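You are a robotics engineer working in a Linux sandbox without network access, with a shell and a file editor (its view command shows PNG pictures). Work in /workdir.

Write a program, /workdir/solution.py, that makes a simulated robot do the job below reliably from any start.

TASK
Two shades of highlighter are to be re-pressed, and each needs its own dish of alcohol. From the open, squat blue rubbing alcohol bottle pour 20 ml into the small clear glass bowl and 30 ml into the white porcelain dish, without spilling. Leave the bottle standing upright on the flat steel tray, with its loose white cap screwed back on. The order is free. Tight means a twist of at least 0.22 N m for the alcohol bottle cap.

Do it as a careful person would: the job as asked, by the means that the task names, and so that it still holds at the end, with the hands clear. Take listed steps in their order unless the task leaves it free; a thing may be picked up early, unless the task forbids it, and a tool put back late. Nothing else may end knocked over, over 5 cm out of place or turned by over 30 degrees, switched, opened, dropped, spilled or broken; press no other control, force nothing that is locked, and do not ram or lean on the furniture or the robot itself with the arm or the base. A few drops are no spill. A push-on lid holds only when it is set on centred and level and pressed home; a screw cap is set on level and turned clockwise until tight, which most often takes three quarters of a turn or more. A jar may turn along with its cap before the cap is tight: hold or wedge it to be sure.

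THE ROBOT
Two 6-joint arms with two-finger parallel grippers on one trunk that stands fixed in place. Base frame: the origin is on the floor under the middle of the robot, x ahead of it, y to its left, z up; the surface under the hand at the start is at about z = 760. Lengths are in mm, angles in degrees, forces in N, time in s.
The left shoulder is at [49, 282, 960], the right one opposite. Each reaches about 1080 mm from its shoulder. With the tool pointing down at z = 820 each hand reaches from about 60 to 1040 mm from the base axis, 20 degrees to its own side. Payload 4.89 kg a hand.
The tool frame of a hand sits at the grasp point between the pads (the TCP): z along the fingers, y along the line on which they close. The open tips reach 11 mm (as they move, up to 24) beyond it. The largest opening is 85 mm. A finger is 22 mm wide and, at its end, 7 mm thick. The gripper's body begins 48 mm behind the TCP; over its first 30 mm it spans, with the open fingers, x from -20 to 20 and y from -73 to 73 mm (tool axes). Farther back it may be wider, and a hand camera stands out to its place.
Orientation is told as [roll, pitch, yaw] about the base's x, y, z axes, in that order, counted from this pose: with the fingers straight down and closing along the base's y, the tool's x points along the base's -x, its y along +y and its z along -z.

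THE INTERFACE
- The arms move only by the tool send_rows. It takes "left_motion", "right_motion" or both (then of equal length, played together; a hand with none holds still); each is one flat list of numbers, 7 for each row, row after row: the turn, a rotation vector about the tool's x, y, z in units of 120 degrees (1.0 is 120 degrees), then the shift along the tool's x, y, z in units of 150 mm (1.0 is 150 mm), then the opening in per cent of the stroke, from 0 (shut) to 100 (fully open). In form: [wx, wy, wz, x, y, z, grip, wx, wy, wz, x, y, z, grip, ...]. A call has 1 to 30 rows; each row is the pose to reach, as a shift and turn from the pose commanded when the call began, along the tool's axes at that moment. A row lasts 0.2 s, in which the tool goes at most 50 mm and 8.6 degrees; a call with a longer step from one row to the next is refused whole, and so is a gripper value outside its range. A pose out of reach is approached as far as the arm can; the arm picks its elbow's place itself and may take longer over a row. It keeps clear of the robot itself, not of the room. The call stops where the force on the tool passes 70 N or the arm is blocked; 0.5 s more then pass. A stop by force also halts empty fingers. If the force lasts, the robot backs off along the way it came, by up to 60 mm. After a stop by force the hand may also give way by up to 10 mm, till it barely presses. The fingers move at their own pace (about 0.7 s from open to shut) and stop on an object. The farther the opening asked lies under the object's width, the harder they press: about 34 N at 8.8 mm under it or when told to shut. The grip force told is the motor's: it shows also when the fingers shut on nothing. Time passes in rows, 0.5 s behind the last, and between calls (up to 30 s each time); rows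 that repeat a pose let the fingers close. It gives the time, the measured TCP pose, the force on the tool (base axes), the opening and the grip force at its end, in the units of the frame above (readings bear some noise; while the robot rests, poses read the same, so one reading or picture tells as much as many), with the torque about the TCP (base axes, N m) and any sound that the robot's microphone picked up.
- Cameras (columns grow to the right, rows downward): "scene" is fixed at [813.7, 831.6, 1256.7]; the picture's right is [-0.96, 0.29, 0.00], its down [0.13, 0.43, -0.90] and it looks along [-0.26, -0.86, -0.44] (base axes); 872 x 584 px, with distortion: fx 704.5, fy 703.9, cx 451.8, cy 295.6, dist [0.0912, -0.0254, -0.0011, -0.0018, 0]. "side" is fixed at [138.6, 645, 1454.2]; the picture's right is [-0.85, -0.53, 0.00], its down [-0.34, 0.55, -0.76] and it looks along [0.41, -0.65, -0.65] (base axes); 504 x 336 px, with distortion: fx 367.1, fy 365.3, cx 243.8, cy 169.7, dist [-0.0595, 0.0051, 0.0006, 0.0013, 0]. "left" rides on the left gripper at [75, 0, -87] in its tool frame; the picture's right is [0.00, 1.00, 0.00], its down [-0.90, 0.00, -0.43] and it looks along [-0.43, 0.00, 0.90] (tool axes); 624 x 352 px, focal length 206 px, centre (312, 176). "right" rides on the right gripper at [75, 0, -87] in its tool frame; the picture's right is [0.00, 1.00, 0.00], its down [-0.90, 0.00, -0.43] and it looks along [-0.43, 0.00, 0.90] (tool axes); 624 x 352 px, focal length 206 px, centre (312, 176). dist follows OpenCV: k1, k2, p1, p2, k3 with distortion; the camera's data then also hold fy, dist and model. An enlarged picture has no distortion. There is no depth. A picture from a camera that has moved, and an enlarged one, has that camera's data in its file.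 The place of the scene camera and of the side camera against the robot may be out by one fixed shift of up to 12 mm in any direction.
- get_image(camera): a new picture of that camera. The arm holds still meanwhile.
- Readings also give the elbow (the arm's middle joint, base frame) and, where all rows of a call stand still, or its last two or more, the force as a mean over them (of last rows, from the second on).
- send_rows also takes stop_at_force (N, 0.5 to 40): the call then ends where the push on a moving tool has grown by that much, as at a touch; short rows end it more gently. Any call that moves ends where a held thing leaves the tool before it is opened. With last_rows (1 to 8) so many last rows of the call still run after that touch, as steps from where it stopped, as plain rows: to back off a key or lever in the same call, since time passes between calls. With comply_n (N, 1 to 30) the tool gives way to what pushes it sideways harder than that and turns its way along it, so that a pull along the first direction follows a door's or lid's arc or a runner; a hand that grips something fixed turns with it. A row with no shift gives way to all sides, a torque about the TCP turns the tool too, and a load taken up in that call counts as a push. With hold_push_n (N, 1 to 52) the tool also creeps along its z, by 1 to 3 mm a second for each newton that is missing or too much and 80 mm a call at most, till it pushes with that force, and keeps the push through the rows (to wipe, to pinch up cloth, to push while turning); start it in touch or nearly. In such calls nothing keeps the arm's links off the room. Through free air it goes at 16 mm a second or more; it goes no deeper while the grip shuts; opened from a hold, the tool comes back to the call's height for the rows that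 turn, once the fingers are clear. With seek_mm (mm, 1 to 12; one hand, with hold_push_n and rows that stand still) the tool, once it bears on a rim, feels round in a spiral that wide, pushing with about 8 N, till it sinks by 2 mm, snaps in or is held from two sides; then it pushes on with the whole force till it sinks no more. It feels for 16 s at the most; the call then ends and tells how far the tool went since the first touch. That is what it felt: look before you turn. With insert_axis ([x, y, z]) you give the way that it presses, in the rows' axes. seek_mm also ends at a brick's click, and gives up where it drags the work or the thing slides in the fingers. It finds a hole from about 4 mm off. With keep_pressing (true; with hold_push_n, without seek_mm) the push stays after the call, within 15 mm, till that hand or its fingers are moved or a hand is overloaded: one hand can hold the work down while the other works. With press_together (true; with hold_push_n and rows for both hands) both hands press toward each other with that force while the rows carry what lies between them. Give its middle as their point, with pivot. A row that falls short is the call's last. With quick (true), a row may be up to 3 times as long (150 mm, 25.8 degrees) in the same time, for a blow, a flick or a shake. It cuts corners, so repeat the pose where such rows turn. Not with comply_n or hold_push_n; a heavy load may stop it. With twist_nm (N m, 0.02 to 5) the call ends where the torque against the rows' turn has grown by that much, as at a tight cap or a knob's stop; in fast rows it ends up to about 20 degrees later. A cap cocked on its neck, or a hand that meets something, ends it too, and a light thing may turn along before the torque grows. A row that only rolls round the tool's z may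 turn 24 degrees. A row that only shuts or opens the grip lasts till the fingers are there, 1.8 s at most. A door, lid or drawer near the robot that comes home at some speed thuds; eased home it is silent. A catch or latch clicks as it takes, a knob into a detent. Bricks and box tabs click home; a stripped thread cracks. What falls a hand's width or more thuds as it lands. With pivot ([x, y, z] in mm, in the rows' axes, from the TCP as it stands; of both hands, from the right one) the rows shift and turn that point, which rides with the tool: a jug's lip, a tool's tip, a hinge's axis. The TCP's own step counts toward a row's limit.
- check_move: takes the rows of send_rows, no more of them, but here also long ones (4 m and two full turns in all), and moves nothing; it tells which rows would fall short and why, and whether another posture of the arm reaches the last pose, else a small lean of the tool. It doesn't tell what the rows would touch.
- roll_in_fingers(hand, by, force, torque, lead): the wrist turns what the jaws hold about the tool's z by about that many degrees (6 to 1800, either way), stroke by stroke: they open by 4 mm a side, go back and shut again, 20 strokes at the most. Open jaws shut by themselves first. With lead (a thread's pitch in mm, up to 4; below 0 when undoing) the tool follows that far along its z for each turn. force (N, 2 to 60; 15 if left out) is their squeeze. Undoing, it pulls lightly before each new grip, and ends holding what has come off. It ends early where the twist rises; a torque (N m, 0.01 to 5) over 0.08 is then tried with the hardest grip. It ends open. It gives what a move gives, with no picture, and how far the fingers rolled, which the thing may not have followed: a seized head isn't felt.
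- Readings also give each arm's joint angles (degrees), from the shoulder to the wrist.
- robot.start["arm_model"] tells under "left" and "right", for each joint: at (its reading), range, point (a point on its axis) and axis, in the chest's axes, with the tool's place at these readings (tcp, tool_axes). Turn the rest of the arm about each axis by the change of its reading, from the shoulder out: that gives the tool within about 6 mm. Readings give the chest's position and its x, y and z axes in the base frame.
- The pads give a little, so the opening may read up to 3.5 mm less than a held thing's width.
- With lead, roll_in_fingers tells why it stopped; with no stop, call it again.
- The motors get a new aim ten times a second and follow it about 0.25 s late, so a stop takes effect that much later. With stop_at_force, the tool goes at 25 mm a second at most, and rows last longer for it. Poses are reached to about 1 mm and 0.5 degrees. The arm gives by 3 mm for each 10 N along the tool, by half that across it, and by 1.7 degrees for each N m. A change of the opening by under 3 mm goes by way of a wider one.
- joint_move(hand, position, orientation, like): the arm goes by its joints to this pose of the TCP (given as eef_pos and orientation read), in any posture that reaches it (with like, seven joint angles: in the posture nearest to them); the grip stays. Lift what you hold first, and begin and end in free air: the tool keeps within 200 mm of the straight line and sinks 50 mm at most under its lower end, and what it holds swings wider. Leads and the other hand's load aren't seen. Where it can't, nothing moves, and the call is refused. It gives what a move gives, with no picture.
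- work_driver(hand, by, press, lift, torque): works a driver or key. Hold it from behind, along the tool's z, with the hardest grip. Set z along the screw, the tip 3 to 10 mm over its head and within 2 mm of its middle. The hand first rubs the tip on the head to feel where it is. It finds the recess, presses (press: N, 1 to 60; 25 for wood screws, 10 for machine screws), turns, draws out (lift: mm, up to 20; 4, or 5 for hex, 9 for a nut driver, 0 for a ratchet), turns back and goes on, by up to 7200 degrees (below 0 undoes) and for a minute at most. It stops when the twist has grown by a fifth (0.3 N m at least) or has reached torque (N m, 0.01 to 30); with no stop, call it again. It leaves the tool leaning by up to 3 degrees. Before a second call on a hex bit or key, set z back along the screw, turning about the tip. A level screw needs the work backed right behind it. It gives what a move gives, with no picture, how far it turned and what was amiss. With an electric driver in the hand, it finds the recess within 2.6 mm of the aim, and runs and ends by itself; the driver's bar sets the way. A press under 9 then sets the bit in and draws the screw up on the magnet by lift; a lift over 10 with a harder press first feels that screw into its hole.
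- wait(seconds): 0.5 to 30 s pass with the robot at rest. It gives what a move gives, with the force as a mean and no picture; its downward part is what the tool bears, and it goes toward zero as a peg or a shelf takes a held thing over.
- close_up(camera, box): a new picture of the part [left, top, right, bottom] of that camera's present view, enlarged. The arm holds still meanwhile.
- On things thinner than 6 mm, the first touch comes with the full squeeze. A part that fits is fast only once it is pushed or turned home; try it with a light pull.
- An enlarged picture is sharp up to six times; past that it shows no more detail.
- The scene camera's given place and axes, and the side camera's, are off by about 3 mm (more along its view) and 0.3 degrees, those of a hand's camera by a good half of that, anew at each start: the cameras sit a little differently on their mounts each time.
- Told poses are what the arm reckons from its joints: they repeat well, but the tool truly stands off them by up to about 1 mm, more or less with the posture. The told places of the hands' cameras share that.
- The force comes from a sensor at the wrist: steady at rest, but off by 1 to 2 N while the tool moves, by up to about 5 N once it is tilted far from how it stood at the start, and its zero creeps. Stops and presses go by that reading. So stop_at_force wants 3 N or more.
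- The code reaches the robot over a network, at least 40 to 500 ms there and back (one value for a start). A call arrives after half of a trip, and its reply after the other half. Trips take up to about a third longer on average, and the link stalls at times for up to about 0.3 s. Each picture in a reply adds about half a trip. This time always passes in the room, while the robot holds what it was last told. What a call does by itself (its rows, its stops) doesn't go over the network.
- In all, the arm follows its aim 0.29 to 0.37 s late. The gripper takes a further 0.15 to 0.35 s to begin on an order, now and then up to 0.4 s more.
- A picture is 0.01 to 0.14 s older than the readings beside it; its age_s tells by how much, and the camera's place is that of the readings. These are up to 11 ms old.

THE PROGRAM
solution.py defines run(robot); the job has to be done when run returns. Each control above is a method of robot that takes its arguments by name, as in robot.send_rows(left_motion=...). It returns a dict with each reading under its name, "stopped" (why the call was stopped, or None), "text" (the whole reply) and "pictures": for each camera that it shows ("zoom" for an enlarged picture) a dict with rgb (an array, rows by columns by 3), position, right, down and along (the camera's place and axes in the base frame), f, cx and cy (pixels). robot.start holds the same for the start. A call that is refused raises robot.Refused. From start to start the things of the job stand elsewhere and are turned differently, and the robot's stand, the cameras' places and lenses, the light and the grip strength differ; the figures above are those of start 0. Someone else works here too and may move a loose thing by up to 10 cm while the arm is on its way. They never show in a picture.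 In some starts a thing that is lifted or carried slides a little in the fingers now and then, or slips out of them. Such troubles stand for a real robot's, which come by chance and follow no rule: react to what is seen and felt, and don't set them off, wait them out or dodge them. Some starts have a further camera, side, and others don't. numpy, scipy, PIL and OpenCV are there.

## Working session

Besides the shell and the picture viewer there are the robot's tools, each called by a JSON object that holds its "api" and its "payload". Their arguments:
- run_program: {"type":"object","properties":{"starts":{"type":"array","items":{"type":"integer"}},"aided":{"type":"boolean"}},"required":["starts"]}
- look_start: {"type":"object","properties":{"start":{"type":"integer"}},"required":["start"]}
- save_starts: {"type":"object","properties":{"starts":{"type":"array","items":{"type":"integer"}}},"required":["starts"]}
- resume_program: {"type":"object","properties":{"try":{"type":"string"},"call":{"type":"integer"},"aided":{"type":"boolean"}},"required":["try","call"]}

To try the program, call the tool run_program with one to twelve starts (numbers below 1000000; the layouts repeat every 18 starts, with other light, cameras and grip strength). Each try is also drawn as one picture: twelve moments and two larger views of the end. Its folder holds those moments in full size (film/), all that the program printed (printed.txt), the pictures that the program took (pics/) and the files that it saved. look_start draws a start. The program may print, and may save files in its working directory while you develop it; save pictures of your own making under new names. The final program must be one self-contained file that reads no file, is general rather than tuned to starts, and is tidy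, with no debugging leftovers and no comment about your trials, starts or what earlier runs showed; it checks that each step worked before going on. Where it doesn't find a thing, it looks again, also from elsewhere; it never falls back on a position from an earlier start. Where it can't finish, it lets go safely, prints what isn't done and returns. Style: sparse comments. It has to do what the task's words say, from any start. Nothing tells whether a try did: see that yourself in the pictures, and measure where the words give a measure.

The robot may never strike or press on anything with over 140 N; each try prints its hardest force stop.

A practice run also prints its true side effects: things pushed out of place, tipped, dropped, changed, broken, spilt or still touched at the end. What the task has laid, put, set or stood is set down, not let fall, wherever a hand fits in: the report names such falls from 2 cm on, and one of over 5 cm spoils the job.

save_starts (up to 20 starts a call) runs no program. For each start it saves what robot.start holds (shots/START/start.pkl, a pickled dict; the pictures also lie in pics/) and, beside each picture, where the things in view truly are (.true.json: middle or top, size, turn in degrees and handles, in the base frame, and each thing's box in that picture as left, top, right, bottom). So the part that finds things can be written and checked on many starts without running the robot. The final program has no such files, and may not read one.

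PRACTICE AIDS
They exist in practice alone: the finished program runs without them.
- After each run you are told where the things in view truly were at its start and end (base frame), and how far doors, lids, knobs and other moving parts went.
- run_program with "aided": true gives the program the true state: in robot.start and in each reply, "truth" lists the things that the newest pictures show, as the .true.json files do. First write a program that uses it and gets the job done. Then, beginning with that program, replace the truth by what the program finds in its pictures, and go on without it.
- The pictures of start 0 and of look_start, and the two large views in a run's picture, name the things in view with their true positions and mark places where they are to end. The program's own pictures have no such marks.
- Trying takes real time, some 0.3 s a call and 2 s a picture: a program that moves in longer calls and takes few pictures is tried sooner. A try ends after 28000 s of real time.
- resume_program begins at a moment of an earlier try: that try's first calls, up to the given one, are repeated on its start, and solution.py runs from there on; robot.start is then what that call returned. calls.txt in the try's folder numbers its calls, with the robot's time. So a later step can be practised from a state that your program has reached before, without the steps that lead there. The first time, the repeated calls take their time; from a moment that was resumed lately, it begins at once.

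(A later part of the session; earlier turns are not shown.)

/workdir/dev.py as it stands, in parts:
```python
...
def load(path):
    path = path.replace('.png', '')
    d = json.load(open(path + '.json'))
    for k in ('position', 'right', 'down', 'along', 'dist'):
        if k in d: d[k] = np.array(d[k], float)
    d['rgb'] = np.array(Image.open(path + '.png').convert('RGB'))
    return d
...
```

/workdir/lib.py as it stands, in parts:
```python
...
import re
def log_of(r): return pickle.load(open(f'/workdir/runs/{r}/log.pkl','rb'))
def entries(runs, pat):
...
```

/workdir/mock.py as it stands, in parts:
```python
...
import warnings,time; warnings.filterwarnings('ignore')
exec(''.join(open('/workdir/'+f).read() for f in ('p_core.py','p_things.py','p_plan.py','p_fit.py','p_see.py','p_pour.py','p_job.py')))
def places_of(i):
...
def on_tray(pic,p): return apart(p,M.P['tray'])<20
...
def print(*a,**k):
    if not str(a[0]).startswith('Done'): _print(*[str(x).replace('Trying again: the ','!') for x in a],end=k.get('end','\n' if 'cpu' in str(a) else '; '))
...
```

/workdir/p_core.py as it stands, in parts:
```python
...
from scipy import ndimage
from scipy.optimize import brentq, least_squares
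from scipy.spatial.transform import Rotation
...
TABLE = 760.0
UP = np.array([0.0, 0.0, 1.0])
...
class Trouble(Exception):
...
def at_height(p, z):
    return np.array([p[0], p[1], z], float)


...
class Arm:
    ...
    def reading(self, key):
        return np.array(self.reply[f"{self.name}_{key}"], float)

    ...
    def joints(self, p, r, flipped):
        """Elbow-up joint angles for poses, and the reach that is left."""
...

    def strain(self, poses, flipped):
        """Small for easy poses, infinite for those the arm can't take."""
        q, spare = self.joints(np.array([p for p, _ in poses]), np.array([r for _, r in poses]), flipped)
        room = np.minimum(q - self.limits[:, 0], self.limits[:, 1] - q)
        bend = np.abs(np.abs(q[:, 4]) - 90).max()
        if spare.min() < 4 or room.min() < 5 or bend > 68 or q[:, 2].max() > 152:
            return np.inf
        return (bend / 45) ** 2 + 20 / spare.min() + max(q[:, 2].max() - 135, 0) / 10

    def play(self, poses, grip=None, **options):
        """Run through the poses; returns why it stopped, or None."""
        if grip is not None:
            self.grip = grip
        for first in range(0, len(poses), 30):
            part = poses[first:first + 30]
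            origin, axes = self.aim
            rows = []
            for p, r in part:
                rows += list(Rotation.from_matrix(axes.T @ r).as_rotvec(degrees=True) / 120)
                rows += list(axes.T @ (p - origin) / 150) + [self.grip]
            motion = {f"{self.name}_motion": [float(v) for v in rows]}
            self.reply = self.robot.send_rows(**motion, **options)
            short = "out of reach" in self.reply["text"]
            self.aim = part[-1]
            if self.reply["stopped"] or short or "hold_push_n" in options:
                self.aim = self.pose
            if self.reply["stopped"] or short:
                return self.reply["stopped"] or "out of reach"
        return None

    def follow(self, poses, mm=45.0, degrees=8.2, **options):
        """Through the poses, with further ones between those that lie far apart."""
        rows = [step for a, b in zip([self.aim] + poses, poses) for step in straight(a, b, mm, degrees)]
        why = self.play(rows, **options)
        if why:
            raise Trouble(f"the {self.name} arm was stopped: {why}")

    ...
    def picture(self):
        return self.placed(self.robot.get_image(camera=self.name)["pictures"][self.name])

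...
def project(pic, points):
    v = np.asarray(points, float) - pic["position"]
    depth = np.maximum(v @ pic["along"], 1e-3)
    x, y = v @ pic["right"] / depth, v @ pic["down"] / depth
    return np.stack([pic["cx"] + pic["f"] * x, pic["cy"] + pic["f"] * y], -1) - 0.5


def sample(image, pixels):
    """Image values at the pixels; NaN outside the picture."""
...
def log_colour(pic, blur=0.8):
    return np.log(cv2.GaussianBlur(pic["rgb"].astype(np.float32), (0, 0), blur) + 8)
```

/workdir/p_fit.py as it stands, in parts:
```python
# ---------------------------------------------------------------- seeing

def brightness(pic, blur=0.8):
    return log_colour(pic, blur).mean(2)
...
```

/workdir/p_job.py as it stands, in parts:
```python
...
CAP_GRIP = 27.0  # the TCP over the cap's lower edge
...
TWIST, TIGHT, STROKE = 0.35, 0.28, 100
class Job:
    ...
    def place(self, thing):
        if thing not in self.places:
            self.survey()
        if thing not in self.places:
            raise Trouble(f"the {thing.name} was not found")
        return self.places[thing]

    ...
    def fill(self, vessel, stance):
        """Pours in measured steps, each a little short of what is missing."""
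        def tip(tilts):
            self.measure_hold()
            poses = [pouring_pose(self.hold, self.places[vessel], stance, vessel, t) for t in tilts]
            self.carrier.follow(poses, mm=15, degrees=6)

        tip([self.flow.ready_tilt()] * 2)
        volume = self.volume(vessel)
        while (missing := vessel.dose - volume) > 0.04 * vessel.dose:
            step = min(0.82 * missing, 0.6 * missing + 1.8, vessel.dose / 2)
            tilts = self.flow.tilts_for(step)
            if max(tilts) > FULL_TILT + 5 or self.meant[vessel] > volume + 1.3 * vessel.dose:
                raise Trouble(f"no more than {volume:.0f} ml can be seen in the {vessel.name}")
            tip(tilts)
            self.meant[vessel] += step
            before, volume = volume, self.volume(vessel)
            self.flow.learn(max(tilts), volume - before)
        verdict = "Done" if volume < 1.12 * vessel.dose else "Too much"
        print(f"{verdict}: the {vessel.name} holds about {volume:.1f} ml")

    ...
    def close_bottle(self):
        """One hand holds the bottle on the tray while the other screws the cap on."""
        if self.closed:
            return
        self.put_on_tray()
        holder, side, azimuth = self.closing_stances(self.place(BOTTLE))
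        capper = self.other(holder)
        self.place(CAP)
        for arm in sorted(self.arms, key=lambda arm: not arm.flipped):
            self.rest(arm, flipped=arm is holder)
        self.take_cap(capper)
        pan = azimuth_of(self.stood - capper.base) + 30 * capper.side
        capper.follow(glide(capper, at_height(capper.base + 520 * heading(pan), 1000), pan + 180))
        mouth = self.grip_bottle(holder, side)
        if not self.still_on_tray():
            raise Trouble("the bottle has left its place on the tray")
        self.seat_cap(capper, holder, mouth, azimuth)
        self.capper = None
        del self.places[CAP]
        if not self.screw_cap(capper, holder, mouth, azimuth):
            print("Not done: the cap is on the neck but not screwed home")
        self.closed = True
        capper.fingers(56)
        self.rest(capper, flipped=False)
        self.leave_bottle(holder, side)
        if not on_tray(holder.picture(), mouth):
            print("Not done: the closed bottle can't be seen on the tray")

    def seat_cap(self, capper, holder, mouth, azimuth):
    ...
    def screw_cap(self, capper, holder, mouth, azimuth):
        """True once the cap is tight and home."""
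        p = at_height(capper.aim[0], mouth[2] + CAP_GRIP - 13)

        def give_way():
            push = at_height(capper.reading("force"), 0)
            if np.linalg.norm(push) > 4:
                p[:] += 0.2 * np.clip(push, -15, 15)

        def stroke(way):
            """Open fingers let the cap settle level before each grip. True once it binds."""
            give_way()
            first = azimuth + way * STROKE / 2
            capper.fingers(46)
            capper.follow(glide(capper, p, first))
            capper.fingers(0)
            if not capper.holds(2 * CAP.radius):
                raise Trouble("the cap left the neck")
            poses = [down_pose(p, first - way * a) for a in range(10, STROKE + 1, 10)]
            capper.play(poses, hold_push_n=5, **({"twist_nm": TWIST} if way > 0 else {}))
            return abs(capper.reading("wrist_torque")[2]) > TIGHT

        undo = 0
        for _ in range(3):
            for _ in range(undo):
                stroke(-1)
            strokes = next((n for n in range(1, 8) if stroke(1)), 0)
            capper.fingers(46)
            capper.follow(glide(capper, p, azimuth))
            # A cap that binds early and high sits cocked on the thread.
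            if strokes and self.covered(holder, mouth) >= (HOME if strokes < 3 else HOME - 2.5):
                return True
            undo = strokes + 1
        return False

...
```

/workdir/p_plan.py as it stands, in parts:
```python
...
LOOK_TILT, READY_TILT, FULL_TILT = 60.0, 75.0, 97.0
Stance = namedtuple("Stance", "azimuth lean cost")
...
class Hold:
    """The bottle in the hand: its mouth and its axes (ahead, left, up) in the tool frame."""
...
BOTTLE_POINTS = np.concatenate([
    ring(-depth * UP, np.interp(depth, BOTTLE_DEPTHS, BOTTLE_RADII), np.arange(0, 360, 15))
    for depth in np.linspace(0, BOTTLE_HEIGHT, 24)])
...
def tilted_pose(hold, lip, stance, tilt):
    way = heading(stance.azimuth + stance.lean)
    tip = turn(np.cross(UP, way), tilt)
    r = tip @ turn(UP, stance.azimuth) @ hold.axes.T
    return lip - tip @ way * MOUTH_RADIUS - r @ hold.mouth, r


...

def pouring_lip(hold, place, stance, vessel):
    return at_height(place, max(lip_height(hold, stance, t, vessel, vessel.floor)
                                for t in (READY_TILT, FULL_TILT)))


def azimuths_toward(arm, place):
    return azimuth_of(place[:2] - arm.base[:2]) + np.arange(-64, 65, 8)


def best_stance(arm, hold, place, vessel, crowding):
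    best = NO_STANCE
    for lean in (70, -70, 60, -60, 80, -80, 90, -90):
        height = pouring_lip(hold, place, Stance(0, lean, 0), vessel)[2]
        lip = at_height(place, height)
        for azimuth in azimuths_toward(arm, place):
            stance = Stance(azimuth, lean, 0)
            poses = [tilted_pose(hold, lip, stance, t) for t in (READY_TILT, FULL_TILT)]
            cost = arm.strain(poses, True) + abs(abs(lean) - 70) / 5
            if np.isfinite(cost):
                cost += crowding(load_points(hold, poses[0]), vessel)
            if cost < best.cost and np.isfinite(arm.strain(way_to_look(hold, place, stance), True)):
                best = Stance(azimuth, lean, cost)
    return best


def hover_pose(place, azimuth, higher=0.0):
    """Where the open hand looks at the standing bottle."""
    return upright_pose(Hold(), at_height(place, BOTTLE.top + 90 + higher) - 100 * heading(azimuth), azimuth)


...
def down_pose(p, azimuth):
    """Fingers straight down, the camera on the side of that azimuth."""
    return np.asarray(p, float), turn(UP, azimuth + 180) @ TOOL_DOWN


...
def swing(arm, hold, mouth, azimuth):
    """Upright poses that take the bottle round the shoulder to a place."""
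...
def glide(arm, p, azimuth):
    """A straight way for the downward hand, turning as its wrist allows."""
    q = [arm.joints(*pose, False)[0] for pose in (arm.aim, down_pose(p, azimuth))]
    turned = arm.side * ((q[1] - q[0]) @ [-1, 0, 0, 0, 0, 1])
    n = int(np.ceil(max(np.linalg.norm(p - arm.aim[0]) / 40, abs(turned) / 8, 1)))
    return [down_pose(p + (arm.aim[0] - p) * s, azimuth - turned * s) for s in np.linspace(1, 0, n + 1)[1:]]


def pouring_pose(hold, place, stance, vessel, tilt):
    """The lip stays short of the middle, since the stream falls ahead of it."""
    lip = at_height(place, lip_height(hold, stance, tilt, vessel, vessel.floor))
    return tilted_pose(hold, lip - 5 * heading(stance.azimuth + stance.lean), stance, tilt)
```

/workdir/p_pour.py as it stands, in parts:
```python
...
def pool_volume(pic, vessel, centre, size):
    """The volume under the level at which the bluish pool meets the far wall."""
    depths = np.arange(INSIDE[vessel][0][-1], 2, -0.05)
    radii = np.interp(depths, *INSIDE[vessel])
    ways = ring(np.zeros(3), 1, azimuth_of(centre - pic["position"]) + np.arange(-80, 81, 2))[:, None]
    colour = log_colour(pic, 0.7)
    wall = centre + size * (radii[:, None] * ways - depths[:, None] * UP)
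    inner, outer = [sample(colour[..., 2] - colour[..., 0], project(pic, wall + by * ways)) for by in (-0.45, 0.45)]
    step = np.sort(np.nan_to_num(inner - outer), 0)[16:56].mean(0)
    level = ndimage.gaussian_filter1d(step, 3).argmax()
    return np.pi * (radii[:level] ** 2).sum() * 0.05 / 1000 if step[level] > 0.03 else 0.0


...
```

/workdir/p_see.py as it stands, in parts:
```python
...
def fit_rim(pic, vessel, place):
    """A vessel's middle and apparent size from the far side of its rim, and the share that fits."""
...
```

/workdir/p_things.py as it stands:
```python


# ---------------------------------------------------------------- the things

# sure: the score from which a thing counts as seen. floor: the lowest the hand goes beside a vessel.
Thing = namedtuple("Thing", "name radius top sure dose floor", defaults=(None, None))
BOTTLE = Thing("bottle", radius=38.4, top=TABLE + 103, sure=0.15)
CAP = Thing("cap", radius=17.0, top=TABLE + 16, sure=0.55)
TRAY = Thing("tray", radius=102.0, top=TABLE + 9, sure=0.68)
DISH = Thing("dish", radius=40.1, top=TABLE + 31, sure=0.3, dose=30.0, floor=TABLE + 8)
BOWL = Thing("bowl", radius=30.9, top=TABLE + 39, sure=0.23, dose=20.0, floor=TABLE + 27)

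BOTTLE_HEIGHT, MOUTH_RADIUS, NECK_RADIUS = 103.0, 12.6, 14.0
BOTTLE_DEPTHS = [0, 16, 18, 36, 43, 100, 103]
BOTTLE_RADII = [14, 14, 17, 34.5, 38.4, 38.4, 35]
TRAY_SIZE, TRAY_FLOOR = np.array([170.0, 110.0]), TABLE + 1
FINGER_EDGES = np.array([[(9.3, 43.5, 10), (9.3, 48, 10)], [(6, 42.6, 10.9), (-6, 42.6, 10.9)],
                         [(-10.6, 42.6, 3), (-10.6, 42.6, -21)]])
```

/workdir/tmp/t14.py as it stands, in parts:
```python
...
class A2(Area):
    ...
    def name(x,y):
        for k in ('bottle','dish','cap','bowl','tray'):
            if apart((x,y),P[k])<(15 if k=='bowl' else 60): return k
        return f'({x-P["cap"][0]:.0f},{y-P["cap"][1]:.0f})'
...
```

```bash
cd /workdir
cat > tmp/t30.py <<'E'
import sys; sys.path.insert(0,'.')
from dev import *
import glob,warnings; warnings.filterwarnings('ignore')
exec(''.join(open('/workdir/'+f).read() for f in ('p_core.py','p_things.py','p_plan.py','p_fit.py','p_see.py','p_pour.py')).replace("    return np.pi * (radii[:level] ** 2).sum() * 0.05 / 1000 if step[level] > 0.03 else 0.0","    sm=ndimage.gaussian_filter1d(step,3); o=sm.copy(); o[max(level-40,0):level+40]=0; return np.pi * (radii[:level] ** 2).sum() * 0.05 / 1000, step[level], o.max()"))
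for d in sorted(glob.glob('runs/01[567]_start*')):
    out=[]
    for e in pickle.load(open(d+'/log.pkl','rb')):
        if e.get('vessel') and e.get('place') is not None:
            v={'dish':DISH,'bowl':BOWL}[e['vessel']]; pic=dict(e['pic'],rgb=e['pic']['rgb'].astype(float))
            c,size,sh=fit_rim(pic,v,e['place']); V,a,b=pool_volume(pic,v,c,size)
            out.append(f"{v.name[0]}{V if a>.03 else 0:.0f}:{a*100:.1f}/{b*100:.1f}")
    print(d[5:].replace('_start',':'),*out)
E
python3 tmp/t30.py
```

```text
015:36 d0:0.2/0.2 d14:8.5/0.1 d26:7.6/0.1 d32:7.7/0.1 b0:0.1/0.1 b0:0.1/0.1 b36:4.4/0.8
015:39 d0:0.3/0.1 d14:7.3/0.1 d26:7.0/0.2 d32:6.9/0.1 b0:1.0/0.6 b8:8.0/0.9 b16:7.9/0.8 b19:8.0/0.8 d32:10.4/0.2
015:40 d0:0.6/0.1 d13:7.1/0.1 d25:6.5/0.2 d33:6.4/0.0 b0:1.4/0.5 b10:7.4/1.4 b16:7.5/1.1 b21:7.6/1.2 d33:10.9/0.2
015:41 d0:0.6/0.1 d15:6.5/0.1 d27:6.5/0.1 d32:5.9/0.1 b0:0.9/0.8 b7:7.4/1.0 b15:7.4/0.7 b21:6.9/1.1 d32:9.9/0.1
015:42 d0:0.2/0.2 d13:7.3/0.1 d26:7.0/0.1 d33:6.6/0.1 b0:0.8/0.5 b9:7.2/0.9 b16:6.9/0.8 b20:8.1/0.7 b20:8.4/4.9
015:43 d0:0.2/0.2 d14:8.8/0.2 d26:8.3/0.2 d33:8.0/0.2 b0:1.0/0.4 b8:10.1/1.2 b16:9.6/1.1 b21:9.0/0.9 b21:10.0/4.4
016:45 d0:0.2/0.2 d17:8.0/0.2 d25:7.7/0.1 d31:7.2/0.1 b0:0.6/0.6 b9:7.9/0.6 b17:7.4/0.4 b21:7.3/0.7
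016:46 d0:0.2/0.1 d15:8.2/0.1 d24:7.9/0.2 d31:7.6/0.0 b0:1.1/0.6 b10:8.3/1.0 b18:8.6/0.8 b22:9.0/1.0
016:47 d0:0.4/0.1 d16:7.1/0.1 d25:6.7/0.2 d32:6.3/0.2 b0:1.2/0.5 b8:7.6/1.1 b17:7.4/1.1 b21:7.8/1.0
016:48 d0:0.3/0.1 d16:7.7/0.1 d25:7.8/0.0 d31:7.5/0.1 b0:1.4/0.6 b10:7.2/1.1 b17:7.0/0.8 b20:7.7/0.9
016:49 d0:0.3/0.1 d17:8.2/0.0 d25:7.8/0.0 d31:7.9/0.1 b0:1.3/0.4 b10:8.4/1.2 b16:8.0/1.4 b21:8.6/1.1
016:50 d0:0.2/0.1 d16:8.6/0.1 d26:8.1/0.0 d31:7.6/0.2 b0:1.0/0.4 b9:9.2/0.7 b17:8.5/0.8 b21:8.1/1.1
016:51 d0:0.2/0.1 d15:6.9/0.1 d27:6.5/0.3 d30:6.6/0.2 b0:1.4/0.7 b8:6.8/1.2 b18:6.9/0.8 b20:6.7/1.1
016:52 d0:0.2/0.2 d15:9.0/0.1 d27:8.6/0.1 d30:8.1/0.1 b0:1.1/0.5 b10:8.2/1.0 b17:8.3/1.1 b21:8.5/1.1
016:53 d0:0.2/0.2 d16:7.6/0.1 d26:7.0/0.1 d32:6.6/0.1 b0:1.3/0.5 b7:7.9/1.3 b17:7.6/1.3 b21:8.3/1.1
017:18 d0:0.2/0.2 d13:7.0/0.1 d26:6.4/0.2 d28:6.4/0.2 d29:6.1/0.1 b0:1.4/0.5 b12:8.2/1.1 b18:8.1/1.3 b20:7.8/1.3
017:19 d0:0.2/0.1 d14:8.0/0.1 d25:7.6/0.1 d31:7.0/0.2 b0:0.9/0.4 b11:7.5/0.8 b16:7.2/1.0 b20:7.8/1.1
017:20 d0:0.2/0.2 d17:7.8/0.1 d29:8.8/0.2 b0:1.0/0.5 b7:7.3/0.9 b18:6.8/0.7 b20:7.1/0.7
017:21 d0:0.4/0.2 d16:8.1/0.1 d26:7.6/0.2 d31:7.7/0.1 b0:1.4/0.5 b7:9.0/1.3 b18:8.7/1.0 b19:8.2/1.3 b20:8.1/1.2
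017:22 d0:0.4/0.1 d15:8.6/0.1 d25:8.0/0.1 d30:7.3/0.2 b0:1.1/0.4 b12:8.7/1.2 b18:8.7/1.1 b21:9.0/0.8
017:23 d0:0.3/0.1 d15:7.2/0.2 d25:7.1/0.1 d29:7.1/0.2 d29:7.0/0.1 d33:6.8/0.2 b0:1.5/0.5 b11:7.6/0.8 b17:7.7/1.3 b21:8.0/1.0
017:49 d0:0.2/0.1 d14:8.7/0.1 d28:7.4/0.1 d31:7.6/0.1 b0:1.6/0.4 b9:8.5/1.4 b16:8.2/1.5 b20:8.8/1.2
```

```bash
cd /workdir; python3 - <<'E'
s=open('p_core.py').read()
a=s.index("    def strain(self"); b=s.index("    def play(self")
s=s[:a]+'''    def strain(self, poses, flipped, margin=4.0):
        """Small for easy poses, infinite for those the arm can't take."""
        q, spare = self.joints(np.array([p for p, _ in poses]), np.array([r for _, r in poses]), flipped)
        room = np.minimum(q - self.limits[:, 0], self.limits[:, 1] - q)
        bend, elbow = np.abs(np.abs(q[:, 4]) - 90).max(), q[:, 2].max()
        if min(spare.min(), room.min() - 1, 72 - bend, 156 - elbow) < margin:
            return np.inf
        return (bend / 45) ** 2 + 20 / spare.min() + max(elbow - 135, 0) / 10

'''+s[b:]
open('p_core.py','w').write(s)

s=open('p_plan.py').read()
a=s.index("def pouring_lip("); b=s.index("def azimuths_toward(")
pp=s[s.index("def pouring_pose("):].rstrip()+"\n\n\n"
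s=s[:a]+pp+s[b:s.index("def pouring_pose(")].rstrip()+"\n"
s=s.replace('''        height = pouring_lip(hold, place, Stance(0, lean, 0), vessel)[2]
        lip = at_height(place, height)
''','')
s=s.replace("poses = [tilted_pose(hold, lip, stance, t) for t in (READY_TILT, FULL_TILT)]","poses = [pouring_pose(hold, place, stance, vessel, t) for t in (READY_TILT, FULL_TILT)]")
open('p_plan.py','w').write(s)

s=open('p_job.py').read()
s=s.replace('''            self.carrier.follow(poses, mm=15, degrees=6)
''','''            if not np.isfinite(self.carrier.strain(poses, True, margin=1)):
                raise Trouble(f"the bottle can't be tipped over the {vessel.name} from this side")
            self.carrier.follow(poses, mm=15, degrees=6)
''')
s=s.replace("> 0.04 * vessel.dose:","> 0.05 * vessel.dose:")
s=s.replace('''        if not self.screw_cap(capper, holder, mouth, azimuth):
            print("Not done: the cap is on the neck but not screwed home")
        self.closed = True
''','''        twist = self.screw_cap(capper, holder, mouth, azimuth)
        print(f"Done: the cap is tight at {twist:.2f} N m" if twist else "Not done: the cap is not screwed home")
        self.closed = True
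''')
s=s.replace('''        """True once the cap is tight and home."""''','''        """The twist at which the cap is tight and home, else None."""''')
s=s.replace('''        def give_way():
            push''','''        def twist():
            return abs(capper.reading("wrist_torque")[2])

        def give_way():
            push''')
s=s.replace('''            return abs(capper.reading("wrist_torque")[2]) > TIGHT''','''            return twist() > TIGHT''')
s=s.replace('''if stroke(1)), 0)
''','''if stroke(1)), 0)
            reached = twist()
''')
s=s.replace('''                return True
            undo = strokes + 1
        return False''','''                return reached
            undo = strokes + 1
        return None''')
open('p_job.py','w').write(s)
E
python3 mock.py | cut -c1-200;  ./mk.sh p_core.py p_things.py p_plan.py p_fit.py p_see.py p_pour.py p_job.py; awk 'length>115' solution.py | wc -l; awk 'length>120' solution.py; python3 -m pyflakes solution.py 2>&1 | head
```

```text
0 grip:l-29 dish:l-17/70/0.1 bowl:l-39/-70/4.2 stand grip:r55 cap:l235 t=248 gap 210@198 hands 12@220 cpu 1 
1 grip:l-12 dish:l-70/-70/1.4 bowl:l-41/-70/4.3 stand grip:r61 cap:l241 t=250 gap 210@199 hands 12@208 cpu 1 
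2 grip:l-22 dish:l-76/-70/0.2 bowl:l-41/-70/4.3 stand grip:r65 cap:l245 t=251 gap 210@199 hands 12@203 cpu 1 
3 grip:l-27 dish:l-11/70/0.1 bowl:l-41/-70/4.3 stand grip:r44 cap:l224 t=247 gap 210@197 hands 12@197 cpu 1 
4 grip:l-39 dish:l-18/70/0.1 bowl:l-45/-70/4.2 stand grip:r49 cap:l49 t=249 gap 210@198 hands 12@207 cpu 1 
5 grip:l-24 dish:l-27/70/0.1 bowl:l13/70/4.1 stand grip:r54 cap:l234 t=249 gap 210@199 hands 12@222 cpu 1 
6 grip:l-21 dish:l-23/70/0.1 bowl:l-49/-70/4.2 stand grip:r61 cap:l241 t=251 gap 210@200 hands 12@223 cpu 1 
7 grip:r41 dish:r-26/-70/0.7 bowl:r57/70/4.3 stand grip:r67 cap:l247 t=248 gap 210@197 hands 12@202 cpu 1 
8 grip:r15 dish:r14/70/0.1 bowl:r51/70/4.3 stand grip:r38 cap:l38 t=240 gap 210@199 hands 12@212 cpu 1 
9 grip:l-25 dish:l-91/-70/0.6 bowl:l13/70/4.1 stand grip:r24 cap:l24 t=255 gap 180@207 hands 12@217 cpu 1 
10 grip:r18 dish:r15/70/0.1 bowl:r53/70/4.4 stand grip:r58 cap:l238 t=249 gap 210@206 hands 12@207 cpu 1 
11 grip:l-19 dish:l1/70/0.1 bowl:l-38/-70/4.2 stand grip:r50 cap:l230 t=246 gap 210@196 hands 12@200 cpu 1 
12 grip:r37 dish:r-39/-70/0.1 bowl:r48/70/4.9 stand grip:r53 cap:l233 t=245 gap 210@212 hands 12@203 cpu 1 
13 grip:r-24 dish:r-40/-70/0.1 bowl:r52/70/4.2 stand grip:r51 cap:l51 t=239 gap 210@211 hands 12@193 cpu 1 
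14 grip:r17 dish:r28/70/0.1 bowl:r32/80/7.8 stand grip:r32 cap:l212 t=236 gap 210@187 hands 12@209 cpu 1 
15 grip:l-31 dish:l-84/-70/0.3 bowl:l-44/-70/4.3 stand grip:r66 cap:l246 t=253 gap 210@201 hands 12@201 cpu 1 
16 grip:l-29 dish:l-69/-70/0.6 bowl:l-41/-70/4.3 stand grip:r65 cap:l245 t=252 gap 210@200 hands 12@200 cpu 1 
17 grip:r22 dish:r-53/-70/0.7 bowl:r59/70/4.2 stand grip:r62 cap:l242 t=249 gap 210@198 hands 12@220 cpu 1 
1302 solution.py
4
python3.13: No module named pyflakes
```

```bash
cd /workdir; cat > tmp/lint.py <<'E'
import ast,re
src=open('solution.py').read(); t=ast.parse(src)
names=[]
for n in ast.walk(t):
    if isinstance(n,(ast.FunctionDef,ast.ClassDef)): names.append(n.name)
    if isinstance(n,(ast.Import,ast.ImportFrom)): names+=[a.asname or a.name for a in n.names]
    if isinstance(n,ast.Name) and isinstance(n.ctx,ast.Store): names.append(n.id)
    if isinstance(n,ast.Attribute) and isinstance(n.ctx,ast.Store): names.append(n.attr)
print('used once:',[x for x in set(names) if len(re.findall(r'\b'+x+r'\b',src))<2])
for f in ast.walk(t):
    if isinstance(f,ast.FunctionDef):
        used={n.id for n in ast.walk(f) if isinstance(n,ast.Name) and isinstance(n.ctx,ast.Load)}
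        un=[a.arg for a in f.args.args if a.arg not in used and a.arg!='self']+[n.id for n in ast.walk(f) if isinstance(n,ast.Name) and isinstance(n.ctx,ast.Store) and n.id not in used and n.id!='_']
        if un: print(f.name,un)
for m in re.finditer(r'(\n*)# -----.* (\w+)\n',src): print(len(m.group(1)),m.group(2),end='; ')
print(); print([ (src[:m.start()].count('\n')) for m in re.finditer(r'\n{4,}',src)], [src[:m.start()].count('\n') for m in re.finditer(r'[^\n]\n{1,2}(def|class) ',src)])
E
python3 tmp/lint.py; awk 'length>112 {print FNR": "$0}' solution.py
```

```text
used once: ['brentq']
3 geometry; 3 arms; 3 pictures; 3 things; 3 planning; 1 seeing; 3 liquid; 3 job; 
[] [23, 70, 220, 426]
745:     inner, outer = [sample(colour[..., 2] - colour[..., 0], project(pic, wall + by * ways)) for by in (-0.45, 0.45)]
921:         arm.follow(swing(arm, Hold(), p + r @ Hold().mouth, azimuth) + [hover_pose(place, azimuth)] * 2, grip=100)
986:                 if abs(seen.pitch - self.hold.pitch) > 0.7 or np.linalg.norm(seen.mouth - self.hold.mouth) > 0.8:
1006:         gap = (p + (self.hold.mouth + BOTTLE_POINTS @ self.hold.axes.T) @ r.T)[:, 2].min() + BOTTLE_HEIGHT - place[2]
1102:                     poses = [down_pose(place + z * UP, azimuth + a) for z in (10, 100) for a in range(-50, 51, 10)]
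1114:             poses = [down_pose(at_height(place, z), azimuth + a) for z in (TABLE + CAP_GRIP, 930) for a in (0, 45, 90)]
1164:         print(f"Done: the cap is tight at {twist:.2f} N m" if twist else "Not done: the cap is not screwed home")
1239:         """Rights the bottle if it is held, takes the hands clear, the upper one first, and puts the cap back."""
1264:         arm.follow(glide(arm, at_height(place, 1000), azimuth) + [down_pose(at_height(place, TABLE + 50), azimuth)])
```

```bash
cd /workdir; python3 - <<'E'
def sub(f,*pairs):
    s=open(f).read()
    for a,b in pairs:
        assert a in s,(f,a); s=s.replace(a,b)
    open(f,'w').write(s)
sub('p_core.py',("from scipy.optimize import brentq, least_squares","from scipy.optimize import least_squares"))
sub('p_fit.py',("# ---------------------------------------------------------------- seeing","\n\n# ---------------------------------------------------------------- seeing"))
sub('p_pour.py',('''    inner, outer = [sample(colour[..., 2] - colour[..., 0], project(pic, wall + by * ways)) for by in (-0.45, 0.45)]
''','''    inner, outer = [sample(blueness, project(pic, wall + by * ways)) for by in (-0.45, 0.45)]
'''),('''    colour = log_colour(pic, 0.7)
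''','''    blueness = log_colour(pic, 0.7) @ [-1, 0, 1]
'''))
sub('p_job.py',
('''        arm.follow(swing(arm, Hold(), p + r @ Hold().mouth, azimuth) + [hover_pose(place, azimuth)] * 2, grip=100)
''','''        way = swing(arm, Hold(), p + r @ Hold().mouth, azimuth)
        arm.follow(way + [hover_pose(place, azimuth)] * 2, grip=100)
'''),
('''                if abs(seen.pitch - self.hold.pitch) > 0.7 or np.linalg.norm(seen.mouth - self.hold.mouth) > 0.8:
''','''                slid = np.linalg.norm(seen.mouth - self.hold.mouth)
                if abs(seen.pitch - self.hold.pitch) > 0.7 or slid > 0.8:
'''),
('''        gap = (p + (self.hold.mouth + BOTTLE_POINTS @ self.hold.axes.T) @ r.T)[:, 2].min() + BOTTLE_HEIGHT - place[2]
        if not touched or gap > 4.5:
''','''        foot = (p + (self.hold.mouth + BOTTLE_POINTS @ self.hold.axes.T) @ r.T)[:, 2].min()
        if not touched or foot > place[2] - BOTTLE_HEIGHT + 4.5:
'''),
('''                    poses = [down_pose(place + z * UP, azimuth + a) for z in (10, 100) for a in range(-50, 51, 10)]
''','''                    poses = [down_pose(place + z * UP, azimuth + a)
                             for z in (10, 100) for a in range(-50, 51, 10)]
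'''),
('''            poses = [down_pose(at_height(place, z), azimuth + a) for z in (TABLE + CAP_GRIP, 930) for a in (0, 45, 90)]
''','''            poses = [down_pose(at_height(place, z), azimuth + a)
                     for z in (TABLE + CAP_GRIP, 930) for a in (0, 45, 90)]
'''),
('''        print(f"Done: the cap is tight at {twist:.2f} N m" if twist else "Not done: the cap is not screwed home")
''','''        print(f"Done: the cap is tight at {twist:.2f} N m" if twist else "Not done: the cap screwed home")
'''),
('''"""Rights the bottle if it is held, takes the hands clear, the upper one first, and puts the cap back."""''','''"""Rights the bottle, takes the hands clear, the upper one first, and puts the cap back."""'''),
('''        arm.follow(glide(arm, at_height(place, 1000), azimuth) + [down_pose(at_height(place, TABLE + 50), azimuth)])
''','''        low = down_pose(at_height(place, TABLE + 50), azimuth)
        arm.follow(glide(arm, at_height(place, 1000), azimuth) + [low])
'''),
('''        if not on_tray(holder.picture(), mouth):
            print("Not done: the closed bottle can't be seen on the tray")
''','''        seen = on_tray(holder.picture(), mouth)
        print(f"{'Done' if seen else 'Not sure'}: the bottle stands on the tray")
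'''))
E
sed -n '420,430p' solution.py >/dev/null; ./mk.sh p_core.py p_things.py p_plan.py p_fit.py p_see.py p_pour.py p_job.py; python3 tmp/lint.py; python3 mock.py 0 9 13 | cut -c1-200
```

```text
1309 solution.py
used once: []
3 geometry; 3 arms; 3 pictures; 3 things; 3 planning; 3 seeing; 3 liquid; 3 job; 
[] [23, 70, 220, 428]
0 grip:l-29 dish:l-17/70/0.1 bowl:l-39/-70/4.2 stand grip:r55 cap:l235 t=248 gap 210@198 hands 12@220 cpu 1 
9 grip:l-25 dish:l-91/-70/0.6 bowl:l13/70/4.1 stand grip:r24 cap:l24 t=255 gap 180@207 hands 12@217 cpu 1 
13 grip:r-24 dish:r-40/-70/0.1 bowl:r52/70/4.2 stand grip:r51 cap:l51 t=239 gap 210@211 hands 12@193 cpu 1 
```

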